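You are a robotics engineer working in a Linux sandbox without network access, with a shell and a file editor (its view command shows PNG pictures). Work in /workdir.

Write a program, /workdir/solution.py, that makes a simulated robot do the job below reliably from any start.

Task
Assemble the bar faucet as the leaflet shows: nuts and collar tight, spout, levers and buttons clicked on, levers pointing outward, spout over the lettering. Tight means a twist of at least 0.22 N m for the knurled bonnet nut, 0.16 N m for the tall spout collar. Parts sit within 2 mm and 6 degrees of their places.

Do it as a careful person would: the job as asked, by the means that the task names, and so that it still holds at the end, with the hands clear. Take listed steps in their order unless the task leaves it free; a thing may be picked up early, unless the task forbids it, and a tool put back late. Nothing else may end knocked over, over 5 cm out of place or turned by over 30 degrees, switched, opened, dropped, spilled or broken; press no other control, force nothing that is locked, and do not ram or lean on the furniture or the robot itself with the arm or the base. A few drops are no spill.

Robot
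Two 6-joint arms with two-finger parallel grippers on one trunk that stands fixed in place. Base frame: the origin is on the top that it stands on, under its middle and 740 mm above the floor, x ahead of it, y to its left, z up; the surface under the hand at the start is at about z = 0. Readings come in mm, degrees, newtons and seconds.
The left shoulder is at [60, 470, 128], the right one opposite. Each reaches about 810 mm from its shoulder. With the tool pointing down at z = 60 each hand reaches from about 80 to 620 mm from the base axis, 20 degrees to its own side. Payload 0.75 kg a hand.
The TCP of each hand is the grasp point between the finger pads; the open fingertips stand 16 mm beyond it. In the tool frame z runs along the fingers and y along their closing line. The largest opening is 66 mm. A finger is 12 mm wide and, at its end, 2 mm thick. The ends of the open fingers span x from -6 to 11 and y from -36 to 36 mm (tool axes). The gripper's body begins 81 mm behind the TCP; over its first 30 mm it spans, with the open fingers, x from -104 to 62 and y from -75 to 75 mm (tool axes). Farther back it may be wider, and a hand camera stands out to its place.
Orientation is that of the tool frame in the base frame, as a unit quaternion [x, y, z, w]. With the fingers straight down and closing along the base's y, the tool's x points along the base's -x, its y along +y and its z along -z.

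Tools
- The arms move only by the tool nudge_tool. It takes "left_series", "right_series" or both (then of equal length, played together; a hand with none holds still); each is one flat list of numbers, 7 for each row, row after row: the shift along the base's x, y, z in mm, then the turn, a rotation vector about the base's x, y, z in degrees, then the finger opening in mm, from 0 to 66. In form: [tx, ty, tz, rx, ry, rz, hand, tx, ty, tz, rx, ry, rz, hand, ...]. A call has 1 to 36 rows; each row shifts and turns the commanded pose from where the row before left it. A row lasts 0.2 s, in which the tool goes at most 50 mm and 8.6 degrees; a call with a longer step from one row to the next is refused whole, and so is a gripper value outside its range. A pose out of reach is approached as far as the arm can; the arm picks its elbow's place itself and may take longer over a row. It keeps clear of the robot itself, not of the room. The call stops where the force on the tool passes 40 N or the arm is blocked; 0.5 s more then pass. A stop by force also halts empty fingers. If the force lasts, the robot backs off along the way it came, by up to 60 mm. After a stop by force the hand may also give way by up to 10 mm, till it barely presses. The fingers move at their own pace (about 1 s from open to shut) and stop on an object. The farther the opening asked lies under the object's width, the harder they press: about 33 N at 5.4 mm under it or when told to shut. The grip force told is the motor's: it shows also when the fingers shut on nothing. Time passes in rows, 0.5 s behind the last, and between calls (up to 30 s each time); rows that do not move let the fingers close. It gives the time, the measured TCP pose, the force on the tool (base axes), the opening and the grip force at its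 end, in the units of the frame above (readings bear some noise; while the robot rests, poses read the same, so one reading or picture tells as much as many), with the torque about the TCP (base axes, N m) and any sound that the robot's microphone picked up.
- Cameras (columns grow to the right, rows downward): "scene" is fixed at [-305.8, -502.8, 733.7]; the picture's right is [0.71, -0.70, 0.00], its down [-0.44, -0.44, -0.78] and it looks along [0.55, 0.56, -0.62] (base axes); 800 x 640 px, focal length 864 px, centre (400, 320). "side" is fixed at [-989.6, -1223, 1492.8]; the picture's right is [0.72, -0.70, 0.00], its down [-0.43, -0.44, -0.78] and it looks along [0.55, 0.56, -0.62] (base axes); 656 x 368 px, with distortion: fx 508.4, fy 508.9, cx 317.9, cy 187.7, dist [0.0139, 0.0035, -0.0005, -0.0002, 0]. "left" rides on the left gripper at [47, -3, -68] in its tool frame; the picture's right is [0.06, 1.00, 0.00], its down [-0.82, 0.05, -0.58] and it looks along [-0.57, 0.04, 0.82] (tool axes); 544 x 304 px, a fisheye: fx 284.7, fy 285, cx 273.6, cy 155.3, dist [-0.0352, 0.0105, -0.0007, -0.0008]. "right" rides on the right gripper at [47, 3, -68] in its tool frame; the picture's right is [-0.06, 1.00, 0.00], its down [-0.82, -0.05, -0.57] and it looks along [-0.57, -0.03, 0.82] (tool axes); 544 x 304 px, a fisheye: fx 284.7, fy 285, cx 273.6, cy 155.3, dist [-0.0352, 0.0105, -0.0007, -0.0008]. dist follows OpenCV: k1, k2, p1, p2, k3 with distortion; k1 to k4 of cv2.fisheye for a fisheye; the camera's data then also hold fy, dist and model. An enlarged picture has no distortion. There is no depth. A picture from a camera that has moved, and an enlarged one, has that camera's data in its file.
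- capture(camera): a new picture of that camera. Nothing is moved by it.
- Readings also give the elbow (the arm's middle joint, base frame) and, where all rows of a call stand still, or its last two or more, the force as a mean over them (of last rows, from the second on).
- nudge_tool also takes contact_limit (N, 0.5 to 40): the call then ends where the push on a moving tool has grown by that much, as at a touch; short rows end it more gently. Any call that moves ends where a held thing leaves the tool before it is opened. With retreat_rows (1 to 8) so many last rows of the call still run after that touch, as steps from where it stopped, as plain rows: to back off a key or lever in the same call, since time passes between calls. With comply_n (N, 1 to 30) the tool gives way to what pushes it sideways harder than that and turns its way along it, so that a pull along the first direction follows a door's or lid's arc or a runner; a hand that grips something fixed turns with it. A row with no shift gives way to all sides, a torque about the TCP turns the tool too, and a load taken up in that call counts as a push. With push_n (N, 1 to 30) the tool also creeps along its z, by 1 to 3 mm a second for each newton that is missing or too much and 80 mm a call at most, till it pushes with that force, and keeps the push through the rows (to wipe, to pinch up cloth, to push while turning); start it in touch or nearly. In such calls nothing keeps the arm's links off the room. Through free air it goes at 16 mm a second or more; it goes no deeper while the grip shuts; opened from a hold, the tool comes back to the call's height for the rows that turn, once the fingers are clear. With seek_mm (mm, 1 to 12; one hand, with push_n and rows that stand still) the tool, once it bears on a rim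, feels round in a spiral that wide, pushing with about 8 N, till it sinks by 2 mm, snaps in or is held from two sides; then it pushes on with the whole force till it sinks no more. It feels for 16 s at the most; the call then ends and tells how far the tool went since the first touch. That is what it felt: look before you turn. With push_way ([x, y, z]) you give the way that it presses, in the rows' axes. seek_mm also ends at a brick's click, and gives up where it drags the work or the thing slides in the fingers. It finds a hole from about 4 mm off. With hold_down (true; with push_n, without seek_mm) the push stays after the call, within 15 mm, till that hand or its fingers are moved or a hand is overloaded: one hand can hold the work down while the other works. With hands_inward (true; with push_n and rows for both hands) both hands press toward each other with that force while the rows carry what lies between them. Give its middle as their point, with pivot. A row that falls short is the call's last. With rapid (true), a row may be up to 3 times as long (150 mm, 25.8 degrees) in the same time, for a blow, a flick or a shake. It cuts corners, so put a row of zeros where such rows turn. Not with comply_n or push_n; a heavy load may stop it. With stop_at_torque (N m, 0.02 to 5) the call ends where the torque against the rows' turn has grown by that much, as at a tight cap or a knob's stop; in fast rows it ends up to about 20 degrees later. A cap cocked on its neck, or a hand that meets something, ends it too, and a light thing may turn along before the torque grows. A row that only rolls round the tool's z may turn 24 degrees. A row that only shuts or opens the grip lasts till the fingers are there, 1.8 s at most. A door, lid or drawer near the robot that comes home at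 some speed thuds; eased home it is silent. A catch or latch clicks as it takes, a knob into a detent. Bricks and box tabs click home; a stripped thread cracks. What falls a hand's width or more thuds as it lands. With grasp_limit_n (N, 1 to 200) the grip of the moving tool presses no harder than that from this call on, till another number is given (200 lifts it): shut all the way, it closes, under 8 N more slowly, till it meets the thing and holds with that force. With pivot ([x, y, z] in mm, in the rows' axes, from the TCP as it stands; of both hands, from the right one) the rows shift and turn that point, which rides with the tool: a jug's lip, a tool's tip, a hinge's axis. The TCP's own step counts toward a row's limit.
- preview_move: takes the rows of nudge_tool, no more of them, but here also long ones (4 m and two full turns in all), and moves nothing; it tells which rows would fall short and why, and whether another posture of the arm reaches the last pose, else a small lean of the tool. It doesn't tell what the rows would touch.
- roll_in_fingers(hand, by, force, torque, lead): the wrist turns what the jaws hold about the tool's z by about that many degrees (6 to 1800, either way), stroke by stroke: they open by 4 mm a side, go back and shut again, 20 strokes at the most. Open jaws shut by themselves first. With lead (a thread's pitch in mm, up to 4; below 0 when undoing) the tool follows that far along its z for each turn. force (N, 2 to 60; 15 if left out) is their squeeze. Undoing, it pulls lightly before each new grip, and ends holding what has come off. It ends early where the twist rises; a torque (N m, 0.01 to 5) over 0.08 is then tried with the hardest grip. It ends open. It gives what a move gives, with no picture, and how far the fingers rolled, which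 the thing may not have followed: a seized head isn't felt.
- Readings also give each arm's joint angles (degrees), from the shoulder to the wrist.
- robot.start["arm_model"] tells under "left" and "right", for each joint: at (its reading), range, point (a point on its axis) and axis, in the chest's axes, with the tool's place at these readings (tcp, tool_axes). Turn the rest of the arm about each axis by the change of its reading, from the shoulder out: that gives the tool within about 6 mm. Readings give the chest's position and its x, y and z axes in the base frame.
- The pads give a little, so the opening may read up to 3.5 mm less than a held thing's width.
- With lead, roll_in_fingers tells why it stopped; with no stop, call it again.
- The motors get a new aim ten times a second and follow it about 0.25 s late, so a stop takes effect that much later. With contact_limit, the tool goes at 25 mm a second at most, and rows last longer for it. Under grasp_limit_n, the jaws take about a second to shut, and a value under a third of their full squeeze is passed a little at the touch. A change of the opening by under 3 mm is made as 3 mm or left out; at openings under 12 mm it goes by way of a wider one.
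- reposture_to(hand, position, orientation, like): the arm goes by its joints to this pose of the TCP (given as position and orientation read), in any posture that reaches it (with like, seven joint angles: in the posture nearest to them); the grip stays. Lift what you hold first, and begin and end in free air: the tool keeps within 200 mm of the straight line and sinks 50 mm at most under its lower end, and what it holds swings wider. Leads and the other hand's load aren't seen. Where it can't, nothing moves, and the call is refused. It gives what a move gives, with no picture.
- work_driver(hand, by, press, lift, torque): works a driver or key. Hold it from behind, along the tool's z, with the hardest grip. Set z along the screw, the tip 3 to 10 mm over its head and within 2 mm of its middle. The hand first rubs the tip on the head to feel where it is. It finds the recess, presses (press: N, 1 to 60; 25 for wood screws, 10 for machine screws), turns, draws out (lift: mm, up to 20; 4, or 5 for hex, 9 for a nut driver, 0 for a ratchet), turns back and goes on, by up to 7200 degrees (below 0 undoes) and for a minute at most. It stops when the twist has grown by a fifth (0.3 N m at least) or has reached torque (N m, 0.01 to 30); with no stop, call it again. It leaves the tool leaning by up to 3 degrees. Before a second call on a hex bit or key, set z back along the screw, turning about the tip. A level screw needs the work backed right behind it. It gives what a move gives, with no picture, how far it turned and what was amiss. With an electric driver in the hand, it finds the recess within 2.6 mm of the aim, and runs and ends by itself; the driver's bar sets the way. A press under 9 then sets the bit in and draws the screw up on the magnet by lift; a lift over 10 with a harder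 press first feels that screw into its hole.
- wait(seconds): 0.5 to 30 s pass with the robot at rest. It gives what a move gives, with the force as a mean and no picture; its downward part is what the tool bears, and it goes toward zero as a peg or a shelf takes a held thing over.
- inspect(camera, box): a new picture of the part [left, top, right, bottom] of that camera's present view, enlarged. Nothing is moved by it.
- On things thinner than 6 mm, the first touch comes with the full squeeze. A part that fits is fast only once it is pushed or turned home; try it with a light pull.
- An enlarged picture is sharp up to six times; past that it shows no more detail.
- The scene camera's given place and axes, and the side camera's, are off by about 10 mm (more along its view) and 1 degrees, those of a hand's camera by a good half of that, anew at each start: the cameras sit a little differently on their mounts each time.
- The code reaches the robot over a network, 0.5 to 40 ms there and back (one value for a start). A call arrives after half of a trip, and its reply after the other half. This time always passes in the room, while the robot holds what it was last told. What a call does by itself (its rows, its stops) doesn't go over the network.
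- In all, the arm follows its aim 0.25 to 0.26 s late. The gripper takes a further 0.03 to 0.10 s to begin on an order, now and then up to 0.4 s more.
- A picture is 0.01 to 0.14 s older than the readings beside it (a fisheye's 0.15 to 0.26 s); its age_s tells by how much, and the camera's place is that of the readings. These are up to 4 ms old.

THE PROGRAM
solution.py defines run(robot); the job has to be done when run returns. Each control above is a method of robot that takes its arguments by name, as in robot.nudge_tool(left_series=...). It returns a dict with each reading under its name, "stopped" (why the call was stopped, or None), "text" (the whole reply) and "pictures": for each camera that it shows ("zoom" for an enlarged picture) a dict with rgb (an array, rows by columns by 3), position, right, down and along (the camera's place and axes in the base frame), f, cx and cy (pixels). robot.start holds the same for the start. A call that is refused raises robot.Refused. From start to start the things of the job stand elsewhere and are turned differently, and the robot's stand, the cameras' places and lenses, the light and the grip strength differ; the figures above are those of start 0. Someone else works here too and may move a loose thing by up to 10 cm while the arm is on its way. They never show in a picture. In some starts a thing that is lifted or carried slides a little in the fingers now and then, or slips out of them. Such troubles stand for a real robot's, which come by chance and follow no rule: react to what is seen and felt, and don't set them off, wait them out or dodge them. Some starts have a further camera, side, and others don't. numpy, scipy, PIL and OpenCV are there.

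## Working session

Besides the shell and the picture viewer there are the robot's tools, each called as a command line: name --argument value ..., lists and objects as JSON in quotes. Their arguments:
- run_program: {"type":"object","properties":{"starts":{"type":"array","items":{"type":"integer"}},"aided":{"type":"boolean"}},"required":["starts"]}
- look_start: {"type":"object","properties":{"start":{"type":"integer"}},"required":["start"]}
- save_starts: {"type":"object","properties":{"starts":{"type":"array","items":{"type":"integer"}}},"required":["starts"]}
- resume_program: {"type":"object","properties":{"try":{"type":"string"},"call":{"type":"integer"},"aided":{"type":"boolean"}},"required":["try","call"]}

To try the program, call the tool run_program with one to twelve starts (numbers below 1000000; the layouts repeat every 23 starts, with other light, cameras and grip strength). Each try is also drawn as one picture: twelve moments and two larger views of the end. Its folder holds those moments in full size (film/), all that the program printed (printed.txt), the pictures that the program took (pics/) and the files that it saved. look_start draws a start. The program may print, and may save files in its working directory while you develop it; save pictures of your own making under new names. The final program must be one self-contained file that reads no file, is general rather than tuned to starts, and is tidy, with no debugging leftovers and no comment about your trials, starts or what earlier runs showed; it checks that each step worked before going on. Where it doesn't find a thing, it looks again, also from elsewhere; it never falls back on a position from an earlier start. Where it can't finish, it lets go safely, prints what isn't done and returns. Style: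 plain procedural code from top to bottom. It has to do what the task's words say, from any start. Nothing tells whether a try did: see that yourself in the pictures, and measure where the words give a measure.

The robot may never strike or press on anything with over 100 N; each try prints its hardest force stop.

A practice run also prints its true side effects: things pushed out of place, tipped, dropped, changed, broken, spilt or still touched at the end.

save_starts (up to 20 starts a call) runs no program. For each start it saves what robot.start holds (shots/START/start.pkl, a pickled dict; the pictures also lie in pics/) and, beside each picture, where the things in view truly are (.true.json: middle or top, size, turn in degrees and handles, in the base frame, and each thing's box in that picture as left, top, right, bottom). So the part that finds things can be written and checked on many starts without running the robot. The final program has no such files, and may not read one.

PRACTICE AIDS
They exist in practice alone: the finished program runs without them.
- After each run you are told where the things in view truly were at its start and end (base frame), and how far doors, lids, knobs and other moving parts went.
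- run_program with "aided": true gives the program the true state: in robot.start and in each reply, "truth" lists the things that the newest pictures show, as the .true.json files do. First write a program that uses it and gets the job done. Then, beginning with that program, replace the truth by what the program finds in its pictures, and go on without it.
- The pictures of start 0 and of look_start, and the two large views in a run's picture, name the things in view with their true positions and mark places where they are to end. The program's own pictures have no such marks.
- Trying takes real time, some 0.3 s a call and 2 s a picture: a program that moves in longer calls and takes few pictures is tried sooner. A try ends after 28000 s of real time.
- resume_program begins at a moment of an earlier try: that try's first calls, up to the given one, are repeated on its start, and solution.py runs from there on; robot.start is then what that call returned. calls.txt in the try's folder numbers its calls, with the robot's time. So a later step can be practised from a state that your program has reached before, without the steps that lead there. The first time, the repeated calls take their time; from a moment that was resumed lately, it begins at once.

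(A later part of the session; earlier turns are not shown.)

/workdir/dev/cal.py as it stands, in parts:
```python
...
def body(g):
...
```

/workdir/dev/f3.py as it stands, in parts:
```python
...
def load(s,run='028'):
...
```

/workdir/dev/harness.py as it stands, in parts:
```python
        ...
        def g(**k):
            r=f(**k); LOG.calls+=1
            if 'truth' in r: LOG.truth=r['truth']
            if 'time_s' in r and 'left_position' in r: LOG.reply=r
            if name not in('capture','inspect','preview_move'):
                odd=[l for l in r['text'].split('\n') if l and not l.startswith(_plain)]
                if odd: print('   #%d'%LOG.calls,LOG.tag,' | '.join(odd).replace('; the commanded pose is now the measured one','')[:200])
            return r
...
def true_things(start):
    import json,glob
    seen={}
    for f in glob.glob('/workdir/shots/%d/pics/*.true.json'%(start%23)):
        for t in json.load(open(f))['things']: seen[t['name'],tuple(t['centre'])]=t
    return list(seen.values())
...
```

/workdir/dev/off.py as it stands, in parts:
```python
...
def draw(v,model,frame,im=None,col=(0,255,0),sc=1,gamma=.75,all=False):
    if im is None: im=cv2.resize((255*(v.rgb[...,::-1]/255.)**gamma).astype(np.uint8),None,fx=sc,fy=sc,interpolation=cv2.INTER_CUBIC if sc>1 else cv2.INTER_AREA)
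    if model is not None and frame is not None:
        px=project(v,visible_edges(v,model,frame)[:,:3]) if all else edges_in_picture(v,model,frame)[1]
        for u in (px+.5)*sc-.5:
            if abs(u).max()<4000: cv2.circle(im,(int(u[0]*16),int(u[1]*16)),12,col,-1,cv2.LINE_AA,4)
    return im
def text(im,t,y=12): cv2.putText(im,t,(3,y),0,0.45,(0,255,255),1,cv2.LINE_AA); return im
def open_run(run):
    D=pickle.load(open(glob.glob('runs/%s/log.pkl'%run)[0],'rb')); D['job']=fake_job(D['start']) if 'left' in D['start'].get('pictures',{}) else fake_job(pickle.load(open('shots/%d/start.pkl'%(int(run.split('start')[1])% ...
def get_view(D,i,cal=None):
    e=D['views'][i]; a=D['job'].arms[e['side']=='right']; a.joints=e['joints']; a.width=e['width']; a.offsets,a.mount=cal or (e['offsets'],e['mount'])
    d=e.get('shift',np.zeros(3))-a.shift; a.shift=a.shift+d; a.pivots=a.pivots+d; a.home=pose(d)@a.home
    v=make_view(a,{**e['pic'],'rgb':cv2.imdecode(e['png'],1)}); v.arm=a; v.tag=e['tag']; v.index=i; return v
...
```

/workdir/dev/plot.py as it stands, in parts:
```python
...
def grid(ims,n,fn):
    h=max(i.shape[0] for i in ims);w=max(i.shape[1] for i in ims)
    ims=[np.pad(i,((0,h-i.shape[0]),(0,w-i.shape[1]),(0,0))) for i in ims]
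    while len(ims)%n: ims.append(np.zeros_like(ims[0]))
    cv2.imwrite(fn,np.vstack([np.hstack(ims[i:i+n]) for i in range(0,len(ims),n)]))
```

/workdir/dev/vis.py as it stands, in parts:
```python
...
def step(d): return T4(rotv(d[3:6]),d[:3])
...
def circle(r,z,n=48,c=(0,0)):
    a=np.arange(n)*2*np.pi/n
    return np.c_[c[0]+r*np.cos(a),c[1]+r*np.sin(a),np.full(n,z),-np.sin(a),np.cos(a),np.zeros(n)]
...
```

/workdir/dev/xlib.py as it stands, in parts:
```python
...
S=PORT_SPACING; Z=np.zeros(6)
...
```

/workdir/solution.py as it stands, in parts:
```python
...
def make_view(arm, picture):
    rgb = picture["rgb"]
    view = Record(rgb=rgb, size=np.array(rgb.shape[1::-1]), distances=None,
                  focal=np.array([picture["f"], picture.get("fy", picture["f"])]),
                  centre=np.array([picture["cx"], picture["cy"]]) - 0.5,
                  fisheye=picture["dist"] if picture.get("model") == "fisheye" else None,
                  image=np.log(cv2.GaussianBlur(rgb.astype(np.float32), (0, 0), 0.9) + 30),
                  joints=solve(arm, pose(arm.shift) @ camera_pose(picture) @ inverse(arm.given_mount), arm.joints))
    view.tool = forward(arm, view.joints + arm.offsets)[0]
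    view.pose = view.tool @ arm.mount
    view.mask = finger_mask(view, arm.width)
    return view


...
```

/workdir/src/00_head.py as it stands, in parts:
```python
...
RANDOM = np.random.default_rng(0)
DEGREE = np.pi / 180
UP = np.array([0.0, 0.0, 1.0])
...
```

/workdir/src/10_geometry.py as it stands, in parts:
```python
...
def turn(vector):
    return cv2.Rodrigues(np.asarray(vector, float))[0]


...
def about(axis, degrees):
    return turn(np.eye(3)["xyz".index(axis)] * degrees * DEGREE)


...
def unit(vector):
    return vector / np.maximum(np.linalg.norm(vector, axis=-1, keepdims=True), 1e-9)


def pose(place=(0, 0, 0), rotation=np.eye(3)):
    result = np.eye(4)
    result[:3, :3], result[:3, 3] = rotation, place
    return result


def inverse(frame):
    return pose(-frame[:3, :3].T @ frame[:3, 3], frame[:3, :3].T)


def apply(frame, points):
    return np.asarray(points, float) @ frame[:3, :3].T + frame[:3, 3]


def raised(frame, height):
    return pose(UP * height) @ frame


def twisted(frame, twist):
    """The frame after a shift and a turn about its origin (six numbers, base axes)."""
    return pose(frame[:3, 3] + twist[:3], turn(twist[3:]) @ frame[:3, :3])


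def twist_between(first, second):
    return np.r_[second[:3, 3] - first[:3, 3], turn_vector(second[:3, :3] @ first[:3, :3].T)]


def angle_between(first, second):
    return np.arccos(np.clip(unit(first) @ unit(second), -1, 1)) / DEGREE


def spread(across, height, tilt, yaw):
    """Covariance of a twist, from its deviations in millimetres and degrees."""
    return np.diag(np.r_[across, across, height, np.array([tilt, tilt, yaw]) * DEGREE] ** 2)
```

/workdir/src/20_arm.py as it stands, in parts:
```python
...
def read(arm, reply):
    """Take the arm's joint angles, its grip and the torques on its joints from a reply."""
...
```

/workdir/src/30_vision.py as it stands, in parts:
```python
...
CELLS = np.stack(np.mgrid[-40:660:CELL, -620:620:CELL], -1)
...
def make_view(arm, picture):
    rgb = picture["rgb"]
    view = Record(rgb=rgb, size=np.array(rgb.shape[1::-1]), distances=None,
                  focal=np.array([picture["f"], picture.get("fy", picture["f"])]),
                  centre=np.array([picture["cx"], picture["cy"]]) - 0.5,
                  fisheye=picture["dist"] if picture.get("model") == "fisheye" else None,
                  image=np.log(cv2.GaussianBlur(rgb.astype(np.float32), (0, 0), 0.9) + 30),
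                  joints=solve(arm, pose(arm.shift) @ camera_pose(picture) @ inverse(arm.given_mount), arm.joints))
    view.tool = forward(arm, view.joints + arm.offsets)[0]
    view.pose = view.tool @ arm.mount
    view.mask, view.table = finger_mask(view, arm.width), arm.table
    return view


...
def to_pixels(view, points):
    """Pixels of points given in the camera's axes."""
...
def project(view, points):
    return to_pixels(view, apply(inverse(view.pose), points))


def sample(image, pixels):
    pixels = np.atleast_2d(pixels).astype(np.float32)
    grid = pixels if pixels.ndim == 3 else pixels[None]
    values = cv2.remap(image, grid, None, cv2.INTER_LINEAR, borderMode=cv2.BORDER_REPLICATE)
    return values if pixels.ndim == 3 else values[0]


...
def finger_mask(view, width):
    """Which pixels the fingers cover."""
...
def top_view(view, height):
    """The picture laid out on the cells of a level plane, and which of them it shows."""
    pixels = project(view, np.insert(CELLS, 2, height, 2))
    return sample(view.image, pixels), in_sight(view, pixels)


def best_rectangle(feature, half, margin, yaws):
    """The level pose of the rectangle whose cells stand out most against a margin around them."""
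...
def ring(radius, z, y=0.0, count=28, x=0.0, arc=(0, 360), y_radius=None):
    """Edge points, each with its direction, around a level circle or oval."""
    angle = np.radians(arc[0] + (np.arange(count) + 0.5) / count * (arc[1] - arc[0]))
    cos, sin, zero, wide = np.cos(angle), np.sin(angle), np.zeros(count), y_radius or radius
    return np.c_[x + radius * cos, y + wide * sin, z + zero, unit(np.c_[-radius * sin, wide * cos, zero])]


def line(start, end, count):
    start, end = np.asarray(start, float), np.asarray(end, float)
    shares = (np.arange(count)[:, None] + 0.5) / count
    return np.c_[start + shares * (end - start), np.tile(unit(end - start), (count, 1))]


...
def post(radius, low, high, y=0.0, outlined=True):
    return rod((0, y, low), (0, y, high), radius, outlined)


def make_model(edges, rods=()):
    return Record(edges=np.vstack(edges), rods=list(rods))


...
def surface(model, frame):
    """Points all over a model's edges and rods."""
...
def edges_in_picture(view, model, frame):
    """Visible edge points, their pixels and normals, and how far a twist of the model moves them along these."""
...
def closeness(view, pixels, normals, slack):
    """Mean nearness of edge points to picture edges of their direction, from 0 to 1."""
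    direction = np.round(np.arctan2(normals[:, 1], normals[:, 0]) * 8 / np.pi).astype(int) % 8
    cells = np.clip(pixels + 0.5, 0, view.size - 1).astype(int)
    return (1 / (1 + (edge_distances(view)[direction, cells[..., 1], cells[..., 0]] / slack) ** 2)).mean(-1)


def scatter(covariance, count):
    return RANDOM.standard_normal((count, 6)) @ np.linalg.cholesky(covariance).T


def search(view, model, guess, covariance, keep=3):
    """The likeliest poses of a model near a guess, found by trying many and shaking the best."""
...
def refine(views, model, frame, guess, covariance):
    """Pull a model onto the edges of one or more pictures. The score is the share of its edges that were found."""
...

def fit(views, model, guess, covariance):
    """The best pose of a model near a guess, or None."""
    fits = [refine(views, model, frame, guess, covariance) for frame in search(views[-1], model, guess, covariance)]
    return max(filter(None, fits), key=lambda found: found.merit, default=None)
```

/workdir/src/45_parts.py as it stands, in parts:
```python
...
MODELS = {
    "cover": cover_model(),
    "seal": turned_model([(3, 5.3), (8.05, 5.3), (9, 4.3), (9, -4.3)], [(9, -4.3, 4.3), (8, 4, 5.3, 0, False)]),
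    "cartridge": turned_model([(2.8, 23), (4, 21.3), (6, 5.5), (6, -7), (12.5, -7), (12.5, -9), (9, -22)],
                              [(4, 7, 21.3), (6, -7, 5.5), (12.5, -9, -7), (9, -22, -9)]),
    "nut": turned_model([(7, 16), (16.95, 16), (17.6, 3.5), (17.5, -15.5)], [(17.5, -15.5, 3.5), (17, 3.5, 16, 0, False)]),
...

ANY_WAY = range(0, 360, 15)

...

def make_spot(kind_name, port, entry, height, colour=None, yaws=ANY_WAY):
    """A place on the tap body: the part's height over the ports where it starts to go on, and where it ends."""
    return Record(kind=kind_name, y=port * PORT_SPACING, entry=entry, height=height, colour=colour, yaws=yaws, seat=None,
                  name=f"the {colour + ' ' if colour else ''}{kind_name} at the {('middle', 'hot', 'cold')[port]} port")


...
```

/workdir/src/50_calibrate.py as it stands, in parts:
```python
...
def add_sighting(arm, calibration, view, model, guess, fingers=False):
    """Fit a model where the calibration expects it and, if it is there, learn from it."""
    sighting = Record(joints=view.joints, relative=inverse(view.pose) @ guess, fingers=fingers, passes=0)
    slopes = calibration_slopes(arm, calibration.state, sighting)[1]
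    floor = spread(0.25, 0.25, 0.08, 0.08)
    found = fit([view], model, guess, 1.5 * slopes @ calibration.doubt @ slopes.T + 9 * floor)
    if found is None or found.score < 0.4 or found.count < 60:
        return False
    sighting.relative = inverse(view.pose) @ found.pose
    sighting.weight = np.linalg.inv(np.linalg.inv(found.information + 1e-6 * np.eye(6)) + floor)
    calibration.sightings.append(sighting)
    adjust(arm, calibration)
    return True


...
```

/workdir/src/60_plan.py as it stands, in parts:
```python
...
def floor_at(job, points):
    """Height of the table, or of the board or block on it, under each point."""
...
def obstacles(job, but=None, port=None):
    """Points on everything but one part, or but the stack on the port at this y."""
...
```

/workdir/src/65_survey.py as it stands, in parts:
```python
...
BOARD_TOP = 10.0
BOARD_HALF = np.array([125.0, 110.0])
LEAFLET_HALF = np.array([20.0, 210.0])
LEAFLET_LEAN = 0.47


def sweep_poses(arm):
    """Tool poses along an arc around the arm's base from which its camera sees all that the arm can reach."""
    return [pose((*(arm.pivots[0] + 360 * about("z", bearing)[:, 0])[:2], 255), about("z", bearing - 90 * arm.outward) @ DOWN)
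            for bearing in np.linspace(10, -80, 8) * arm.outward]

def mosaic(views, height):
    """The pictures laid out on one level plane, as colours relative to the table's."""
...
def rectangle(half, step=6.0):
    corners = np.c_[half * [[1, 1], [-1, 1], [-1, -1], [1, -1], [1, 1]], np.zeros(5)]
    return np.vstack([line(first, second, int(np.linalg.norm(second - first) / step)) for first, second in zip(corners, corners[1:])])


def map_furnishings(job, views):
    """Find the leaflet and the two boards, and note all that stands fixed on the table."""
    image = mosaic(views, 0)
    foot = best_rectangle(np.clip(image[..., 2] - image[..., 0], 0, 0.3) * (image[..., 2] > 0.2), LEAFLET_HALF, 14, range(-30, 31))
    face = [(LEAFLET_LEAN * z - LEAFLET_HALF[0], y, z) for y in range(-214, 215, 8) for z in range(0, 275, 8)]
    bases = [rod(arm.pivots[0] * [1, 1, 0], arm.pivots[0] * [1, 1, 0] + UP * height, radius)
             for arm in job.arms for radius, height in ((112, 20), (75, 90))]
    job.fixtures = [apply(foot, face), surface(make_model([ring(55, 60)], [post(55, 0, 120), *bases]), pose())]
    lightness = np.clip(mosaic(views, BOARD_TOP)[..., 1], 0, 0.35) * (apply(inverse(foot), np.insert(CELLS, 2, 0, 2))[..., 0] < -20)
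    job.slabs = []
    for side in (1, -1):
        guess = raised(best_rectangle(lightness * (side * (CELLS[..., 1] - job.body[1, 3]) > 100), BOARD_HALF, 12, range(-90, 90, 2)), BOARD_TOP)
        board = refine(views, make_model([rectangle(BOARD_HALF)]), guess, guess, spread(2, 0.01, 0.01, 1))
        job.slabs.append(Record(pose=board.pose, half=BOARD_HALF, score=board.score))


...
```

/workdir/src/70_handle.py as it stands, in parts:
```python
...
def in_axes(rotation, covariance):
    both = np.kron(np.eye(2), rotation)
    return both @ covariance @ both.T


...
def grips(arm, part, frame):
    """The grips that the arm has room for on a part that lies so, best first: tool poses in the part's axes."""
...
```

```bash
cd /workdir && python - <<'E'
s=open('src/65_survey.py').read()
s=s[:s.index('def map_furnishings')]
s=s.replace('''LEAFLET_LEAN = 0.47
''','''LEAFLET_LEAN = 0.47
# The block that holds the spout: its place on the board, its half width and its top.
HOLDER = np.array([85.0, 70.0])
HOLDER_HALF = np.array([22.0, 22.0])
HOLDER_TOP = 54.0
BASE_PLATE_HALF = np.array([111.0, 46.0])
''')
s+='''def table_colour(views):
    colours = []
    for view in views:
        image, seen = top_view(view, 0)
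        colours.append(image[seen & (np.linalg.norm(CELLS - view.pose[:2, 3], axis=2) < 220)])
    colours = np.vstack(colours)
    return np.median(colours[colours[:, 1] < np.percentile(colours[:, 1], 60)], 0)


def map_furnishings(job, views):
    """Find the leaflet and the two boards; gives the boards."""
    image = mosaic(views, 0)
    foot = best_rectangle(np.clip(image[..., 2] - image[..., 0], 0, 0.3) * (image[..., 2] > 0.2), LEAFLET_HALF, 14, range(-30, 31))
    job.leaflet = foot @ pose((-LEAFLET_HALF[0], 0, 0))
    lightness = np.clip(mosaic(views, BOARD_TOP)[..., 1], 0, 0.35) * on_open_table(job, np.insert(CELLS, 2, 0, 2))
    boards = []
    for side in (1, -1):
        guess = best_rectangle(lightness * (side * (CELLS[..., 1] - job.body[1, 3]) > 100), BOARD_HALF, 12, range(-90, 90, 2))
        guess = raised(guess, BOARD_TOP)
        found = refine(views, make_model([rectangle(BOARD_HALF)]), guess, guess, spread(2, 0.01, 0.01, 1))
        if found and found.score > 0.25:
            boards.append(Record(pose=found.pose, half=BOARD_HALF))
    face = [(LEAFLET_LEAN * z, y, z) for y in range(-214, 215, 8) for z in range(0, 275, 8)]
    feet = [pose(arm.pivots[0] * [1, 1, 0]) for arm in job.arms]
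    job.fixtures = [apply(job.leaflet, face), surface(POST, pose())] + [surface(ARM_BASE, frame) for frame in feet]
    job.slabs = boards + [Record(pose=raised(frame, 20) @ pose(rotation=about("z", yaw)), half=BASE_PLATE_HALF)
                          for frame in feet for yaw in range(0, 180, 45)]
    return boards


def on_open_table(job, places):
    """Which places are clear of the leaflet, the post and the arms' bases."""
    depth, side = np.moveaxis(apply(inverse(job.leaflet), places)[..., :2], -1, 0)
    result = ((depth < -3) | (abs(side) > 215)) & (np.hypot(places[..., 0], places[..., 1]) > 65)
    for arm in job.arms:
        result &= np.linalg.norm(places[..., :2] - arm.pivots[0][:2], axis=-1) > 100
    return result


def find_spout(job, views, boards):
    """Look for the spout in its holder, which stands near a corner of one of the boards."""
    for yaw in (0, 40, -40, 80, -80, 120, -120, 180):
        fits = []
        for board, corner in product(boards, product((1, -1), repeat=2)):
            holder = board.pose @ pose((*HOLDER * corner, HOLDER_TOP - BOARD_TOP))
            guess = pose(holder[:3, 3], about("z", yaw))
            near = sorted(views, key=lambda view: len(edges_in_picture(view, MODELS["spout"], guess)[0]))[-3:]
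            found = fit(near, MODELS["spout"], guess, spread(2.5, 1, 3, 12))
            if found and found.count > 100:
                fits.append((found.score, found.pose, holder))
        score, frame, holder = max(fits, key=lambda found: found[0], default=(0, None, None))
        if score > 0.3:
            job.slabs.append(Record(pose=holder, half=HOLDER_HALF))
            job.loose.append(Record(kind="spout", colour=None, pose=frame, score=score))
            return


def busy_places(job, view):
    """Places where a picture shows edges in all directions that nothing known accounts for, busiest first."""
    known = apply(inverse(view.pose), obstacles(job).data)
    known = known[known[:, 2] > 30]
    mask = cv2.dilate(view.mask, np.ones((5, 5)))
    for pixel, distance in zip(to_pixels(view, known), np.linalg.norm(known, axis=1)):
        cv2.circle(mask, (int(pixel[0]), int(pixel[1])), int(5 * view.focal[0] / distance), 255, -1)
    image, seen = top_view(Record(**{**vars(view), "mask": mask}), 18)
    seen = cv2.erode(np.uint8(seen & (np.linalg.norm(CELLS - view.pose[:2, 3], axis=2) < 0.8 * view.pose[2, 3])), np.ones((3, 3)))
    across, down = (cv2.Sobel(image, -1, order, 1 - order) * seen[..., None] for order in (1, 0))
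    strength = np.sqrt((across ** 2 + down ** 2).sum(2))
    weight = np.clip(strength - 0.35, 0, 0.8) / (strength ** 2 + 1e-6)
    first, second, mixed = (cv2.GaussianBlur((one * other).sum(2) * weight, (0, 0), 4)
                            for one, other in ((across, across), (down, down), (across, down)))
    busy = (first + second) / 2 - np.hypot((first - second) / 2, mixed)
    peaks = (busy == cv2.dilate(busy, np.ones((15, 15)))) & (busy > 0.1)
    places = np.insert(CELLS[peaks][np.argsort(-busy[peaks])], 2, 18, 1)
    return places[on_open_table(job, places)]


def tint_shares(view, points):
    """The shares of some points that a picture shows as black, brass, red and blue."""
    red, green, blue = (sample(view.image, project(view, points)) - view.table).T
    redder, bluer = red - green, blue - green
    return {"black": np.mean((green < -0.3) & (bluer - redder > 0.2)), "brass": np.mean(bluer < -0.3),
            "red": np.mean((redder > 0) & (redder + bluer > 0.2)), "blue": np.mean(bluer - redder > 0.85)}


def downhill(job, place, reach):
    """The way in which the floor steps down around a place; zero where it is level."""
    ways = ring(1, 0, count=24)[:, :3]
    heights = floor_at(job, place + ways * reach)
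    return unit((heights.mean() - heights) @ ways)


def settled(job, kind_name, frame, eye):
    """The pose, moved along the line of sight until the part rests on the floor."""
    for _ in range(2):
        points = apply(frame, SKINS[kind_name])
        sight = frame[:3, 3] - eye
        frame = pose(sight / sight[2] * (floor_at(job, points) - points[:, 2]).max()) @ frame
    return frame


def resting_ways(job, kind_name, place):
    """The rotations in which a part may have come to rest: on one of its faces, or leaning on a step."""
    spec = KINDS[kind_name]
    slope = np.cross(UP, downhill(job, place, spec.reach + 6))
    leans = [(0, roll) for roll in spec.rests] + [(lean, spec.rests[0]) for lean in spec.leans if slope.any()]
    return [turn(slope * lean * DEGREE) @ about("z", yaw) @ about("x", roll) for lean, roll in leans
            for yaw in (range(0, 360, 15) if roll % 180 or spec.yaws is not ANY_WAY else [0])]


def slide_into_place(view, kind_name, frame, reach):
    """Slide a part's outline over the picture; gives how well it matches at best, and the pose for that."""
    points, pixels, normals, slopes = edges_in_picture(view, MODELS[kind_name], frame)
    if len(points) < 25:
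        return -np.inf, frame
    some = np.linspace(0, len(points) - 1, 50).astype(int)
    scale = project(view, frame[:3, 3] + np.eye(3)[:2]) - project(view, frame[:3, 3])
    shifts = np.mgrid[-reach:reach:1.3, -reach:reach:1.3].reshape(2, -1).T
    nearness = closeness(view, np.float32(pixels[some]) + np.float32(shifts @ scale)[:, None], normals[some], abs(scale).max())
    return (nearness.max() - 0.3) * len(points) ** 0.5, pose((*shifts[nearness.argmax()], 0)) @ frame


def resting_doubt(job, kind_name, frame):
    """How far a resting part may be from a rough pose."""
    level = not downhill(job, apply(frame, KINDS[kind_name].middle), KINDS[kind_name].reach + 4).any()
    return spread(1.5, 1, 1 if level and abs(frame[2, 2]) > 0.99 else 5, 5) if level else spread(2, 4, 7, 5)


def recognise(job, view, place, kind_name):
    """The best reading of what a picture shows at a place as a part of one kind, or None."""
    spec, eye = KINDS[kind_name], view.pose[:3, 3]
    around = tint_shares(view, place + np.insert(np.mgrid[-24:25:2, -24:25:2].reshape(2, -1).T, 2, 0, 1))
    if spec.tints and max(around[tint] for tint in spec.tints) < 0.012:
        return None
    guesses = [slide_into_place(view, kind_name, settled(job, kind_name, pose(place, rotation) @ pose(-np.array(anchor)), eye), 17)
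               for rotation in resting_ways(job, kind_name, place) for anchor in spec.anchors]
    readings = []
    for merit, guess in sorted(guesses, key=lambda guess: -guess[0])[:3]:
        guess = settled(job, kind_name, guess, eye)
        found = merit > 0 and fit([view], MODELS[kind_name], guess, resting_doubt(job, kind_name, guess))
        if found:
            shares = tint_shares(view, apply(found.pose, spec.paint))
            tint = max(spec.tints, key=shares.get, default=None)
            if tint is None or shares[tint] > 0.4:
                readings.append(Record(kind=kind_name, colour=tint if len(spec.tints) > 1 else None, pose=found.pose, score=found.score,
                                       count=found.count, merit=(found.merit / 100 - 0.2) * found.count ** 0.5))
    return max(readings, key=lambda reading: reading.merit, default=None)
'''
s=s.replace('''BASE_PLATE_HALF = np.array([111.0, 46.0])
''','''BASE_PLATE_HALF = np.array([111.0, 46.0])
POST = make_model([ring(55, 60)], [post(55, 0, 120)])
ARM_BASE = make_model([ring(75, 90)], [post(75, 20, 90)])
''')
open('src/65_survey.py','w').write(s)

s=open('src/45_parts.py').read()
old=s[s.index('ANY_WAY = '):s.index('def make_spot')]
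new='''SKINS = {name: surface(model, pose()) for name, model in MODELS.items()}
ANY_WAY = range(0, 360, 15)


def kind(half, width, hold, reach, slant, **particulars):
    """How a part is found and handled.

    half: half its height; width and hold: its width and the height where it is pinched; reach: how far it reaches out from
    its middle; slant: the most that the fingers may slant against its axis while it is mounted. yaws, pitches and shifts
    span its grips. rests and leans are the angles at which it may lie, anchors its striking spots, and paint the points
    that show one of its tints.
    """
    usual = dict(squeeze=200, yaws=ANY_WAY, pitches=(0, 15, -15, 30, -30, 45, -45), shifts=(0,), pinch=np.array([3.3, 0, 12]),
                 middle=(0, 0, 0), rests=(0, 90, 180), leans=(12, 25), anchors=[(0, 0, 0)], tints=(), paint=ring(5, 0)[:, :3])
    return Record(half=half, width=width, hold=hold, reach=reach, slant=slant, **{**usual, **particulars})


KINDS = {
    "cover": kind(8, 50, -1, 80, 30, yaws=(90, 270), pitches=(0, 15, -15, 25, -25), shifts=(0, 25, -25), rests=(0,), leans=(),
                  anchors=[(0, 0, 8), (0, 28, 8), (0, 56, 8)]),
    "seal": kind(5.25, 18, 2.5, 10, 15, squeeze=12, rests=(0, 90), leans=(20, 38, 55), tints=("black",)),
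    "cartridge": kind(23, 12, -0.5, 24, 30, rests=(0, 75, 105), tints=("brass",), paint=line((0, 0, 0), (0, 0, 20), 20)[:, :3]),
    "nut": kind(16, 35, 2, 22, 0, pinch=np.array([0.5, 0, 12])),
    "collar": kind(22, 35, 10, 26, 0, pinch=np.array([0.5, 0, 12]), pitches=(0, 35, -35, 45, -45, 55, -55), rests=(90, 0, 180)),
    "lever": kind(14, 28, 0, 42, 15, yaws=(-40, -20, 0, 20, 40, 140, 160, 180, 200, 220), middle=(22, 0, 0), rests=(0, 90, 180, 270),
                  leans=(20,), tints=("red", "blue"), paint=ring(4, 9)[:, :3]),
    "button": kind(5.5, 16, 3.5, 10, 15, squeeze=20, rests=(0, 90), leans=(20, 38, 55), tints=("red", "blue")),
    "spout": kind(44, 14, 18, 80, 60, yaws=(45, 60, 75, 90, 105, 255, 270, 285, 300, 315), pitches=(48, 54), middle=(-42, 0, 65)),
}


'''
s=s.replace(old,new); open('src/45_parts.py','w').write(s)
E
sed -i 's/^if __name__.*/if 0:/' dev/f3.py
cat > dev/f5.py <<'E'
exec(open('dev/f3.py').read())
ims=[]
for s in eval(sys.argv[1]):
    D,job,V=load(s); t=time.process_time(); B=map_furnishings(job,V); find_spout(job,V,B); print(s,[(p.score,p.pose[:3,3],p.pose[:3,2],p.pose[:3,0],job.slabs[-1].pose[:3,3]) for p in job.loose],time.process_time()-t)
    T=[p for p in map(part_from_truth,true_things(s)) if p]
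    for i,e in enumerate(D['views']):
        if not e['tag'].startswith('zoom') or 'spout' in e['tag']: continue
        v=get_view(D,i); p=T[int(e['tag'].split()[1])]; eye=v.pose[:3,3]; c=p.pose[:3,3]+np.r_[RANDOM.uniform(-6,6,2),0]; place=c+(c-eye)/(c-eye)[2]*(18-c[2]); t=time.process_time()
        R=sorted(filter(None,[recognise(job,v,place,k) for k in KINDS if k!='spout']),key=lambda r:-r.merit)
        print('  ',i,p.kind,p.truth['tilt'],'%.1fs'%(time.process_time()-t),'' if R and R[0].kind==p.kind else 'WRONG',[('%s %.2f n%d m%.1f'%(r.kind,r.score,r.count,r.merit)) for r in R[:2]],R and ((R[0].pose[:3,3]-p.pose[:3,3]).round(0),round(angle_between(R[0].pose[:3,2],UP))))
        ims.append(cv2.resize(text(draw(v,R and MODELS[R[0].kind] or None,R[0].pose if R else None),'%d %d'%(s,i),20),(230,230),interpolation=cv2.INTER_AREA))
grid(ims,7,'m0.png')
E
python dev/f5.py "[0,1,4]"
```

```text
0 [(np.float64(0.40081688422193673), array([ 370.16, -301.95,   54.84]), array([-0.03, -0.03,  1.  ]), array([1.  , 0.  , 0.03]), array([ 371.31, -304.65,   54.  ]))] 3.710934588
   31 seal 0 0.7s  ['seal 0.71 n75 m4.4', 'collar 0.28 n130 m0.9'] (array([-6.,  5., -1.]), 1)
   34 cover 0 0.7s  ['cover 0.81 n207 m8.5', 'nut 0.37 n105 m1.6'] (array([-5.,  5.,  1.]), 0)
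   35 cartridge 0 0.6s  ['cartridge 0.60 n113 m4.2', 'nut 0.15 n105 m-0.7'] (array([-5.,  4., -0.]), 1)
   37 seal 0 0.6s  ['seal 0.78 n74 m5.0', 'nut 0.46 n106 m2.6'] (array([-4.,  5., -1.]), 0)
   39 seal 0 0.6s  ['seal 0.80 n75 m5.2'] (array([-6.,  3., -2.]), 0)
   40 nut 0 0.6s  ['nut 0.77 n97 m5.5', 'collar 0.21 n130 m0.1'] (array([-3.,  4., -2.]), 1)
   43 cartridge 0 0.6s  ['cartridge 0.63 n115 m4.5', 'collar 0.36 n167 m1.8'] (array([-4.,  1., -0.]), 1)
   47 nut 19 0.8s  ['nut 0.69 n81 m4.3', 'collar 0.21 n143 m0.1'] (array([ 2.,  6., -1.]), 19)
   51 collar 90 0.6s  ['collar 0.42 n162 m2.8', 'nut 0.37 n106 m1.5'] (array([1., 5., 0.]), 90)
   52 button 0 1.0s  ['button 0.74 n36 m3.3', 'nut 0.24 n72 m0.2'] (array([ 1.,  6., -1.]), 1)
   53 button 0 1.2s  ['button 0.76 n34 m3.3', 'nut 0.50 n107 m3.1'] (array([ 1.,  5., -1.]), 0)
   55 lever 0 0.9s  ['lever 0.64 n124 m4.9', 'button 0.51 n33 m1.8'] (array([-0.,  3.,  0.]), 1)
   56 lever 0 1.0s  ['lever 0.68 n76 m4.2', 'button 0.44 n32 m1.3'] (array([-1.,  3., -0.]), 1)
1 [(np.float64(0.3453706656211912), array([ 420.78, -305.04,   52.96]), array([-0.02, -0.06,  1.  ]), array([ 1.  , -0.01,  0.02]), array([ 422.3 , -307.88,   54.  ]))] 3.683697938999998
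   61 cover 0 0.6s  ['cover 0.74 n212 m7.7', 'nut 0.18 n107 m-0.3'] (array([-2.,  4.,  1.]), 0)
   62 cartridge 0 0.8s  ['cartridge 0.60 n108 m4.1', 'cover 0.15 n97 m-0.5'] (array([-2.,  4.,  1.]), 0)
   65 seal 53 0.6s  ['seal 0.70 n72 m4.2'] (array([-1.,  2., -1.]), 53)
   66 cartridge 0 0.9s  ['cartridge 0.70 n111 m5.2', 'nut 0.13 n101 m-0.8'] (array([-1.,  2.,  2.]), 1)
   68 seal 0 0.5s  ['seal 0.77 n75 m4.9'] (array([-1.,  1., -1.]), 0)
   69 seal 0 0.5s  ['seal 0.80 n74 m5.1'] (array([-1.,  2., -1.]), 0)
   71 collar 90 0.7s  ['collar 0.56 n165 m4.6', 'nut 0.46 n106 m2.6'] (array([ 0., -0., -0.]), 91)
   72 lever 0 1.1s  ['lever 0.60 n134 m4.6', 'seal 0.47 n77 m2.4'] (array([ 1., -1., -0.]), 1)
   76 nut 0 0.9s  ['nut 0.72 n97 m4.6', 'cover 0.24 n109 m0.4'] (array([ 3.,  3., -1.]), 1)
   78 button 0 1.2s  ['button 0.70 n36 m3.0', 'cover 0.15 n76 m-0.5'] (array([ 2.,  3., -2.]), 0)
   81 nut 0 0.6s  ['nut 0.67 n86 m4.4', 'collar 0.25 n134 m0.5'] (array([ 1.,  1., -1.]), 1)
   82 lever 0 0.8s  ['lever 0.68 n124 m5.3', 'button 0.45 n36 m1.5'] (array([ 2.,  2., -0.]), 0)
   83 button 0 1.0s  ['button 0.67 n36 m2.8', 'nut 0.19 n84 m-0.1'] (array([ 2.,  4., -2.]), 0)
4 [(np.float64(0.42304989492607253), array([ 421.24, -304.33,   51.69]), array([-0.05, -0.02,  1.  ]), array([1.  , 0.01, 0.05]), array([ 422.75, -307.43,   54.  ]))] 3.518183498999999
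   31 seal 0 0.8s  ['seal 0.52 n77 m2.7', 'collar 0.31 n166 m1.4'] (array([ 4., 14., 17.]), 5)
   33 seal 51 0.8s  ['seal 0.59 n77 m3.4', 'nut 0.42 n106 m2.0'] (array([-7.,  7., -1.]), 51)
   35 cover 5 0.8s  ['cover 0.77 n215 m7.9', 'nut 0.54 n107 m3.1'] (array([-5.,  8., -1.]), 7)
   36 cartridge 0 0.8s  ['cartridge 0.61 n106 m4.1', 'nut 0.13 n95 m-0.7'] (array([-5.,  7., -0.]), 1)
   38 cartridge 0 1.0s  ['cartridge 0.63 n112 m4.5', 'nut 0.27 n105 m0.7'] (array([-2.,  7., -0.]), 1)
   40 lever 0 0.9s  ['lever 0.59 n129 m4.3', 'seal 0.45 n74 m2.1'] (array([-1.,  6.,  0.]), 1)
   43 seal 0 0.5s  ['seal 0.79 n74 m5.0'] (array([ 1., -1., -0.]), 0)
   44 nut 0 0.7s  ['nut 0.70 n99 m4.9', 'collar 0.24 n134 m0.4'] (array([ 1., -2., -0.]), 1)
   47 collar 90 0.7s  ['collar 0.51 n76 m2.6', 'nut 0.38 n58 m1.3'] (array([ 2.,  1., -1.]), 89)
   49 nut 0 0.9s  ['nut 0.73 n95 m5.2', 'collar 0.37 n126 m1.6'] (array([ 2.,  3., -2.]), 1)
   51 button 0 1.1s  ['button 0.69 n36 m2.9', 'nut 0.14 n107 m-0.7'] (array([ 2.,  3., -2.]), 1)
   54 lever 0 0.8s  ['lever 0.62 n124 m4.7', 'button 0.45 n36 m1.5'] (array([ 3.,  3., -1.]), 0)
   55 button 0 0.7s  ['button 0.70 n36 m3.0'] (array([ 3.,  4., -2.]), 0)
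```

```bash
cd /workdir && cat runs/*/printed.txt | grep -E '^ +#[0-9]+' | sed -E 's/^ +#[0-9]+ //; s/[0-9.]+/N/g' | sed -E 's/^(get|put|cal|press|check|sweep)( [a-z]+)? //' | sort | uniq -c | sort -rn | head -20
python - <<'E'
exec(open('dev/off.py').read())
D=open_run('028_start0'); S={}
for f in D['fits']:
    if f['found'] and f['tag']!='cal':
        n=len(f['model'].edges); k=[k for k,m in MODELS.items() if len(m.edges)==n] or ['body']
        held=abs(np.trace(f['cov'][:3,:3])-12.75)<.01
        S.setdefault((k[0],held),[]).append('%.2f/%d'%(f['found'].score,f['found'].count))
for k,v in S.items(): print(k,*v)
for s in (1,5):
    D=open_run('028_start%d'%s); print(s,[(f['views'][0],len(f['model'].edges),f['found'] and '%.2f/%d'%(f['found'].score,f['found'].count)) for f in D['fits']])
E
```

```text
      7 heard: snap
      4 stopped in row N (left hand): the torque grew by the amount asked
      3 stopped in row N (right hand): the torque grew by the amount asked
      3 stopped in row N (right hand): the held thing left the tool; the commanded pose is now the measured one
      3 fingers rolled: N | strokes: N | stopped: the arm has no room for the strokes
      3  left hand out of reach, approached as far as the arm can: row N (row N: joint N at its end (N is at the shoulder); short by N mm and N degrees)
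      2 stopped in row N (right hand): the force on the tool passed its limit at N N (the readings are from after the stop)
      2 stopped in row N (left hand): the held thing left the tool; the commanded pose is now the measured one
      2 hand out of reach, approached as far as the arm can: row N (row N: the arm can't take that pose from this posture; short by N mm and N degrees)
      2  right hand out of reach, approached as far as the arm can: row N (row N: joint N at its end (N is at the shoulder); short by N mm and N degrees)
      1 stopped: the force on the tool changed by as much as was asked; the commanded pose is now the measured one | fingers rolled: N | strokes: N
      1 stopped in row N (left hand): the held thing left the tool
      1 fingers rolled: N | strokes: N | stopped: the twist at the wrist rose to the torque asked for
      1 fingers rolled: N | strokes: N
('cover', np.False_) 0.73/191 0.78/135 0.82/136
('cover', np.True_) 0.81/124 0.78/126
('body', np.False_) 0.89/21 0.62/291 0.68/258 0.71/212 0.62/243 0.70/203 0.60/294 0.57/249 0.60/262 0.58/262 0.56/252 0.66/263 0.59/393 0.57/400 0.57/402 0.56/384 0.64/187 0.53/442 0.54/443 0.53/440 0.52/441 0.63/260 0.57/289 0.56/412 0.64/316 0.57/264
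('seal', np.False_) 0.80/73 0.68/74 0.63/74 0.62/71 0.60/73 0.58/73 0.76/74 0.56/73 0.53/73
('seal', np.True_) 0.60/52 0.51/50 0.56/53 0.54/53 0.48/51 0.47/52
('cartridge', np.False_) 0.65/99 0.55/102 0.53/110 0.65/101 0.66/98 0.64/102
('cartridge', np.True_) 0.55/79 0.52/79 0.51/74 0.55/76
('nut', np.False_) 0.65/91 0.75/89 0.75/93 0.76/91 0.77/91 0.74/91
('nut', np.True_) 0.71/73 0.69/73 0.69/73 0.62/73
('collar', np.False_) 0.09/143 0.27/162 0.31/164 0.09/160 0.14/160 0.09/162 0.10/119 0.46/157 0.45/157 0.09/156 0.11/155 0.11/157 0.45/157 0.46/148 0.49/148 0.40/156 0.49/154 0.48/152 0.51/140 0.58/143 0.55/145
('collar', np.True_) 0.46/126 0.42/126 0.51/128 0.44/129 0.50/119 0.51/119
('lever', np.False_) 0.66/121 0.69/118 0.69/115 0.60/118 0.66/106 0.68/107
('lever', np.True_) 0.57/71 0.62/71 0.56/87 0.66/88
('button', np.False_) 0.70/36 0.73/35 0.72/35 0.78/36 0.74/36 0.74/36 0.76/35 0.72/35 0.70/35
('button', np.True_) 0.87/19 0.73/19 0.76/21 0.77/21 0.83/19 0.88/19
('spout', np.False_) 0.55/167 0.48/151 0.43/149
('spout', np.True_) 0.56/36 0.54/36 0.52/36
1 [(2, 84, '0.54/78'), (4, 430, '0.75/395'), (5, 430, '0.76/382'), (6, 84, '0.61/78'), (7, 430, '0.73/354'), (8, 430, '0.75/388'), (9, 430, '0.73/420'), (10, 84, '0.62/79'), (11, 430, '0.68/341'), (12, 430, '0.77/392'), (13, 430, '0.74/266'), (14, 84, '0.60/79'), (15, 430, '0.73/357'), (16, 84, '0.65/78'), (18, 430, '0.76/402'), (19, 430, '0.76/385'), (20, 84, '0.62/78'), (21, 430, '0.70/357'), (22, 430, '0.76/388'), (23, 430, '0.74/420'), (24, 84, '0.62/79'), (25, 430, '0.67/341'), (26, 430, '0.77/393'), (27, 430, '0.73/269'), (28, 84, '0.61/79'), (29, 430, '0.73/354'), (30, 84, '0.90/81'), (32, 430, '0.76/402'), (33, 430, '0.78/386'), (34, 84, '0.90/84'), (35, 430, '0.77/341'), (36, 430, '0.76/386'), (37, 430, '0.75/418'),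 (38, 84, '0.91/84'), (39, 430, '0.70/330'), (40, 430, '0.78/390'), (41, 430, '0.75/260'), (42, 84, '0.89/84'), (43, 430, '0.74/336'), (44, 84, '0.87/80'), (46, 430, '0.71/389'), (47, 430, '0.73/383'), (48, 84, '0.87/80'), (49, 430, '0.66/361'), (50, 430, '0.70/384'), (51, 430, '0.65/420'), (52, 84, '0.90/80'), (53, 430, '0.63/355'), (54, 430, '0.73/387'), (55, 430, '0.72/262'), (56, 84, '0.87/80'), (57, 430, '0.70/341')]
5 [(2, 84, '0.91/77'), (4, 430, '0.72/398'), (5, 430, '0.75/393'), (6, 84, '0.89/77'), (7, 430, '0.74/359'), (8, 430, '0.73/383'), (9, 430, '0.73/420'), (10, 84, '0.91/77'), (11, 430, '0.68/342'), (12, 430, '0.75/391'), (13, 430, '0.74/253'), (14, 84, '0.89/77'), (15, 430, '0.71/341'), (16, 84, '0.64/72'), (18, 430, '0.74/396'), (19, 430, '0.73/397'), (20, 84, '0.62/72'), (21, 430, '0.37/364'), (22, 430, '0.27/383'), (23, 430, '0.41/424'), (24, 84, '0.58/72'), (25, 430, '0.18/375'), (26, 430, '0.74/396'), (27, 430, '0.64/286'), (28, 84, '0.56/72'), (29, 430, '0.69/371'), (30, 84, '0.92/83'), (32, 430, '0.74/390'), (33, 430, '0.74/379'), (34, 84, '0.90/83'), (35, 430, '0.68/361'), (36, 430, '0.70/380'), (37, 430, '0.66/422'), (38, 84, '0.92/83'), (39, 430, '0.66/348'), (40, 430, '0.74/393'), (41, 430, '0.75/274'), (42, 84, '0.93/83'), (43, 430, '0.71/357')]
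```

```bash
cd /workdir && grep -B2 -A2 "left the tool" runs/*/printed.txt | cut -c1-200 | head -50
cat > dev/f6.py <<'E'
exec(open('dev/off.py').read())
ims=[]
for s in range(6):
    D=open_run('028_start%d'%s)
    for f in D['fits']:
        if len(f['model'].edges)==84 and np.trace(f['cov'][:3,:3])>60:
            v=get_view(D,f['views'][0]); v.mask[:]=0; t=time.process_time()
            F=[fit([v],f['model'],f['guess'],f['cov']) for k in range(6)]
            print(s,v.index,'%.2f'%f['found'].score,np.array([g.score for g in F]),twist_between(f['guess'],max(F,key=lambda g:g.score).pose)[:3],'%.2f'%(time.process_time()-t))
            if f['found'].score<.7: ims+=[draw(v,f['model'],f['found'].pose),draw(v,f['model'],max(F,key=lambda g:g.score).pose)]
grid([cv2.resize(i,(370,370)) for i in ims],4,'m0.png')
E
python dev/f6.py
```

```text
runs/023_start0/printed.txt-   263 centred roll -123.2 tq 0.01 part [ 2.  49.6 15.7] tilt 1.1 sq 0.2 w 45.7
runs/023_start0/printed.txt-   264 grip roll -123.4 tq 0.04 part [-0.6 50.3 16. ] tilt 1.1 sq 6.9 w 33.5
runs/023_start0/printed.txt:   #265 put nut stopped in row 8 (left hand): the held thing left the tool; the commanded pose is now the measured one
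runs/023_start0/printed.txt-   265 turn roll -67.0 tq -0.00 part [-1.6 53.5 17.9] tilt 2.5 sq 0.1 w 11.7
runs/023_start0/printed.txt-   TRUE the nut at the hot port ['[ 0.6 50.   1. ] yaw 118 tilt 0'] body [248.   8.] 3
--
runs/023_start0/printed.txt-   TRUE the nut at the hot port ['[ 0.7 51.   1. ] yaw 118 tilt 0'] body [248.   8.] 3
runs/023_start0/printed.txt-   TRUE the nut at the hot port ['[ 0.7 51.   1. ] yaw 118 tilt 0'] body [248.   8.] 3
runs/023_start0/printed.txt:   #313 get nut stopped in row 6 (right hand): the held thing left the tool; the commanded pose is now the measured one
runs/023_start0/printed.txt-TROUBLE 313 the nut is not between the fingers
runs/023_start0/printed.txt-TROUBLE 324 the nut is no longer there
--
runs/023_start0/printed.txt-   412 turn roll -67.3 tq -0.06 part [ -0.1 -54.8   6.8] tilt 3.1 sq 6.8 w 33.5
runs/023_start0/printed.txt-   413 turn roll -11.0 tq -0.05 part [ -2.3 -55.4   9.9] tilt 4.7 sq 7.2 w 33.7
runs/023_start0/printed.txt:   #414 put nut stopped in row 7 (right hand): the held thing left the tool; the commanded pose is now the measured one
runs/023_start0/printed.txt-   414 turn roll 43.1 tq 0.01 part [ -4.3 -54.   16.6] tilt 4.8 sq 0.0 w 16.7
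runs/023_start0/printed.txt-   TRUE the nut at the cold port ['[ -0.7 -50.   -2. ] yaw 130 tilt 0'] body [247.   5.] 2
--
runs/023_start23/printed.txt-   263 grip roll -124.2 tq 0.01 part [-1.3 48.5 14.3] tilt 1.4 sq 7.8 w 33.4
runs/023_start23/printed.txt-   264 turn roll -68.3 tq 0.05 part [-2.5 50.4 14.5] tilt 3.1 sq 6.9 w 33.4
runs/023_start23/printed.txt:   #265 put nut stopped in row 8 (left hand): the held thing left the tool; the commanded pose is now the measured one
runs/023_start23/printed.txt-   265 turn roll -11.8 tq 0.05 part [-0.5 52.9 20.2] tilt 4.5 sq 0.0 w 23.0
runs/023_start23/printed.txt-   TRUE the nut at the hot port ['[-0.2 51.   0. ] yaw 92 tilt 0'] body [248.   7.] 2
--
runs/023_start23/printed.txt-   362 turn roll -67.9 tq -0.10 part [  2.2 -53.8   8.8] tilt 1.5 sq 6.7 w 33.6
runs/023_start23/printed.txt-   363 turn roll -11.2 tq -0.07 part [ -0.3 -52.8  13.4] tilt 2.7 sq 6.6 w 33.8
runs/023_start23/printed.txt:   #364 put nut stopped in row 7 (right hand): the held thing left the tool; the commanded pose is now the measured one
runs/023_start23/printed.txt-   364 turn roll 43.1 tq 0.01 part [  0.8 -51.4  19.3] tilt 4.4 sq 0.1 w 16.2
runs/023_start23/printed.txt-   TRUE the nut at the cold port ['[  0.3 -51.1  -1. ] yaw 33 tilt 0'] body [248.   7.] 3
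--
runs/026_start0/printed.txt-   TRUE the nut at the hot port ['[ 0. 50. -2.] yaw -126 tilt 0'] body [250.  11.] 0
runs/026_start0/printed.txt-   291 grip roll -159.9 tw 0.00 pinch [ 3.8 51.9  0.9] tilt 0.7 sq 8.4 w 33.7
runs/026_start0/printed.txt:   #292 put nut stopped in row 18 (left hand): the held thing left the tool
runs/026_start0/printed.txt-   292 turn roll 6.4 tw -0.07 pinch [ 9.9 61.  -1.4] tilt 1.9 sq 5.6 w 0.0
runs/026_start0/printed.txt-   TRUE the nut at the hot port ['[ 0.5 51.2 -2. ] yaw -154 tilt 0'] body [261.  -7.] -5
0 2 0.90 [0.9 0.9 0.9 0.9 0.9 0.9] [ 5.69 -7.14 -3.85] 0.28
0 16 0.89 [0.89 0.89 0.89 0.89 0.89 0.89] [-0.94  3.33 -7.9 ] 0.26
1 2 0.54 [0.6  0.56 0.62 0.61 0.79 0.79] [  8.46   6.5  -13.67] 0.26
1 16 0.65 [0.65 0.65 0.65 0.68 0.65 0.9 ] [ 10.49   1.3  -13.48] 0.25
1 30 0.90 [0.64 0.63 0.9  0.89 0.9  0.6 ] [  4.68   8.63 -14.07] 0.25
1 44 0.87 [0.87 0.87 0.87 0.58 0.87 0.87] [ 4.65  3.46 -6.75] 0.26
2 2 0.87 [0.87 0.51 0.87 0.87 0.87 0.87] [-9.58  1.58  5.32] 0.26
2 16 0.90 [0.9 0.9 0.9 0.9 0.9 0.9] [-3.57 12.52 -1.62] 0.26
3 2 0.84 [0.84 0.84 0.84 0.84 0.84 0.85] [-1.69 -0.11  3.66] 0.25
3 16 0.82 [0.82 0.82 0.82 0.82 0.82 0.82] [-0.33 -8.63  4.98] 0.27
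4 2 0.91 [0.91 0.91 0.91 0.91 0.91 0.91] [ 6.2   2.55 -9.62] 0.27
4 16 0.80 [0.8 0.8 0.8 0.8 0.8 0.8] [-2.24  5.24  4.8 ] 0.27
5 2 0.91 [0.91 0.91 0.91 0.91 0.91 0.91] [ 3.15  2.16 -3.  ] 0.26
5 16 0.64 [0.64 0.63 0.64 0.64 0.64 0.61] [6.62 0.6  1.64] 0.26
5 30 0.92 [0.45 0.92 0.6  0.54 0.6  0.57] [ 11.41   7.26 -17.42] 0.26
```

```bash
cd /workdir && python - <<'E'
s=open('src/30_vision.py').read()
old=s[s.index('def fit(views'):]
new='''def fit(views, model, guess, covariance, tries=1, good=0.75):
    """The best pose of a model near a guess, or None; the search starts anew from elsewhere till it is good."""
    best = None
    for twist in np.vstack([np.zeros(6), scatter(1.5 * covariance, tries - 1)]):
        fits = [refine(views, model, frame, guess, covariance) for frame in search(views[-1], model, twisted(guess, twist), covariance)]
        best = max(filter(None, [best, *fits]), key=lambda found: found.merit, default=None)
        if best and best.score > good:
            break
    return best
'''
s=s.replace(old,new)
s=s.replace("view.mask, view.table = finger_mask(view, arm.width), arm.table","view.mask = finger_mask(view, arm.width)")
s=s.replace("view = Record(rgb=rgb, size","view = Record(arm=arm, rgb=rgb, size")
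open('src/30_vision.py','w').write(s)
s=open('src/50_calibrate.py').read()
s=s.replace("""    found = fit([view], model, guess, 1.5 * slopes @ calibration.doubt @ slopes.T + 9 * floor)
    if found is None or found.score < 0.4""","""    found = fit([view], model, guess, 1.5 * slopes @ calibration.doubt @ slopes.T + 9 * floor, *((30, 0.8) if fingers else (5, 0.6)))
    if found is None or found.score < 0.4""")
open('src/50_calibrate.py','w').write(s)
s=open('src/65_survey.py').read()
s=s.replace("view.table","view.arm.table"); open('src/65_survey.py','w').write(s)
E
sed -i 's/F=\[fit(\[v\],f\[.model.\],f\[.guess.\],f\[.cov.\])/F=[fit([v],f["model"],f["guess"],f["cov"],30,.8)/; /^grid/d' dev/f6.py; python dev/f6.py
cat > dev/f1.py <<'E'
exec(open('dev/off.py').read())
D=open_run('028_start2'); ims=[]
for f in D['fits']:
    if f['views'][-1] in (63,64,69,70):
        v=get_view(D,f['views'][-1]); 
        for p in (6,9):
            doubt=in_axes(v.tool[:3,:3],np.diag(np.r_[2.5,.5,2.5,np.radians([1,p,2])]**2)); t=time.process_time()
            G=[fit([v],f['model'],f['guess'],doubt,8) for k in range(6)]
            print(v.index,p,np.array([g.score for g in G]),np.array([angle_between(-v.tool[:3,2],g.pose[:3,2]) for g in G]),(time.process_time()-t)/6)
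E
python dev/f1.py
```

```text
0 2 0.90 [0.9 0.9 0.9 0.9 0.9 0.9] [ 5.69 -7.14 -3.85] 0.32
0 16 0.89 [0.89 0.89 0.89 0.89 0.89 0.89] [-0.94  3.33 -7.9 ] 0.30
1 2 0.54 [0.81 0.81 0.82 0.82 0.82 0.82] [  8.38   6.52 -13.39] 2.25
1 16 0.65 [0.9 0.9 0.9 0.9 0.9 0.9] [ 10.49   1.3  -13.47] 0.69
1 30 0.90 [0.9  0.9  0.9  0.87 0.9  0.9 ] [  4.68   8.63 -14.08] 0.45
1 44 0.87 [0.87 0.87 0.87 0.87 0.87 0.87] [ 4.65  3.46 -6.75] 0.33
2 2 0.87 [0.87 0.87 0.87 0.87 0.87 0.87] [-9.58  1.58  5.32] 0.28
2 16 0.90 [0.9 0.9 0.9 0.9 0.9 0.9] [-3.57 12.52 -1.62] 0.28
3 2 0.84 [0.84 0.84 0.84 0.84 0.84 0.84] [-1.69 -0.11  3.66] 0.26
3 16 0.82 [0.82 0.82 0.82 0.82 0.82 0.82] [-0.33 -8.63  4.99] 0.28
4 2 0.91 [0.91 0.91 0.91 0.91 0.91 0.91] [ 6.2   2.55 -9.62] 0.28
4 16 0.80 [0.8 0.8 0.8 0.8 0.8 0.8] [-2.24  5.24  4.8 ] 0.27
5 2 0.91 [0.91 0.91 0.91 0.91 0.91 0.91] [ 3.15  2.16 -3.  ] 0.27
5 16 0.64 [0.91 0.91 0.91 0.91 0.91 0.91] [ 13.58   0.54 -17.41] 0.95
5 30 0.92 [0.92 0.92 0.81 0.92 0.92 0.92] [ 11.41   7.26 -17.41] 0.47
63 6 [0.6 0.6 0.6 0.6 0.6 0.6] [37.85 37.86 37.85 37.86 37.85 37.85] 0.2521195048333333
63 9 [0.6  0.6  0.6  0.61 0.6  0.61] [37.82 37.86 37.85 37.87 37.86 37.85] 0.29790328
64 6 [0.62 0.62 0.63 0.62 0.62 0.62] [37.78 37.77 37.72 37.78 37.78 37.76] 0.2464720448333333
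64 9 [0.62 0.62 0.62 0.62 0.62 0.62] [37.78 37.76 37.78 37.8  37.78 37.79] 0.2658892183333334
69 6 [0.5  0.5  0.51 0.51 0.51 0.51] [0.31 0.32 0.4  0.44 0.32 0.39] 0.15850536500000004
69 9 [0.52 0.5  0.5  0.5  0.5  0.51] [0.34 0.34 0.32 0.33 0.38 0.34] 0.15520355816666656
70 6 [0.49 0.51 0.5  0.49 0.48 0.49] [0.53 0.57 0.56 0.52 0.51 0.52] 0.1589254216666666
70 9 [0.48 0.48 0.49 0.48 0.47 0.48] [0.46 0.51 0.53 0.46 0.53 0.5 ] 0.15331074333333325
```

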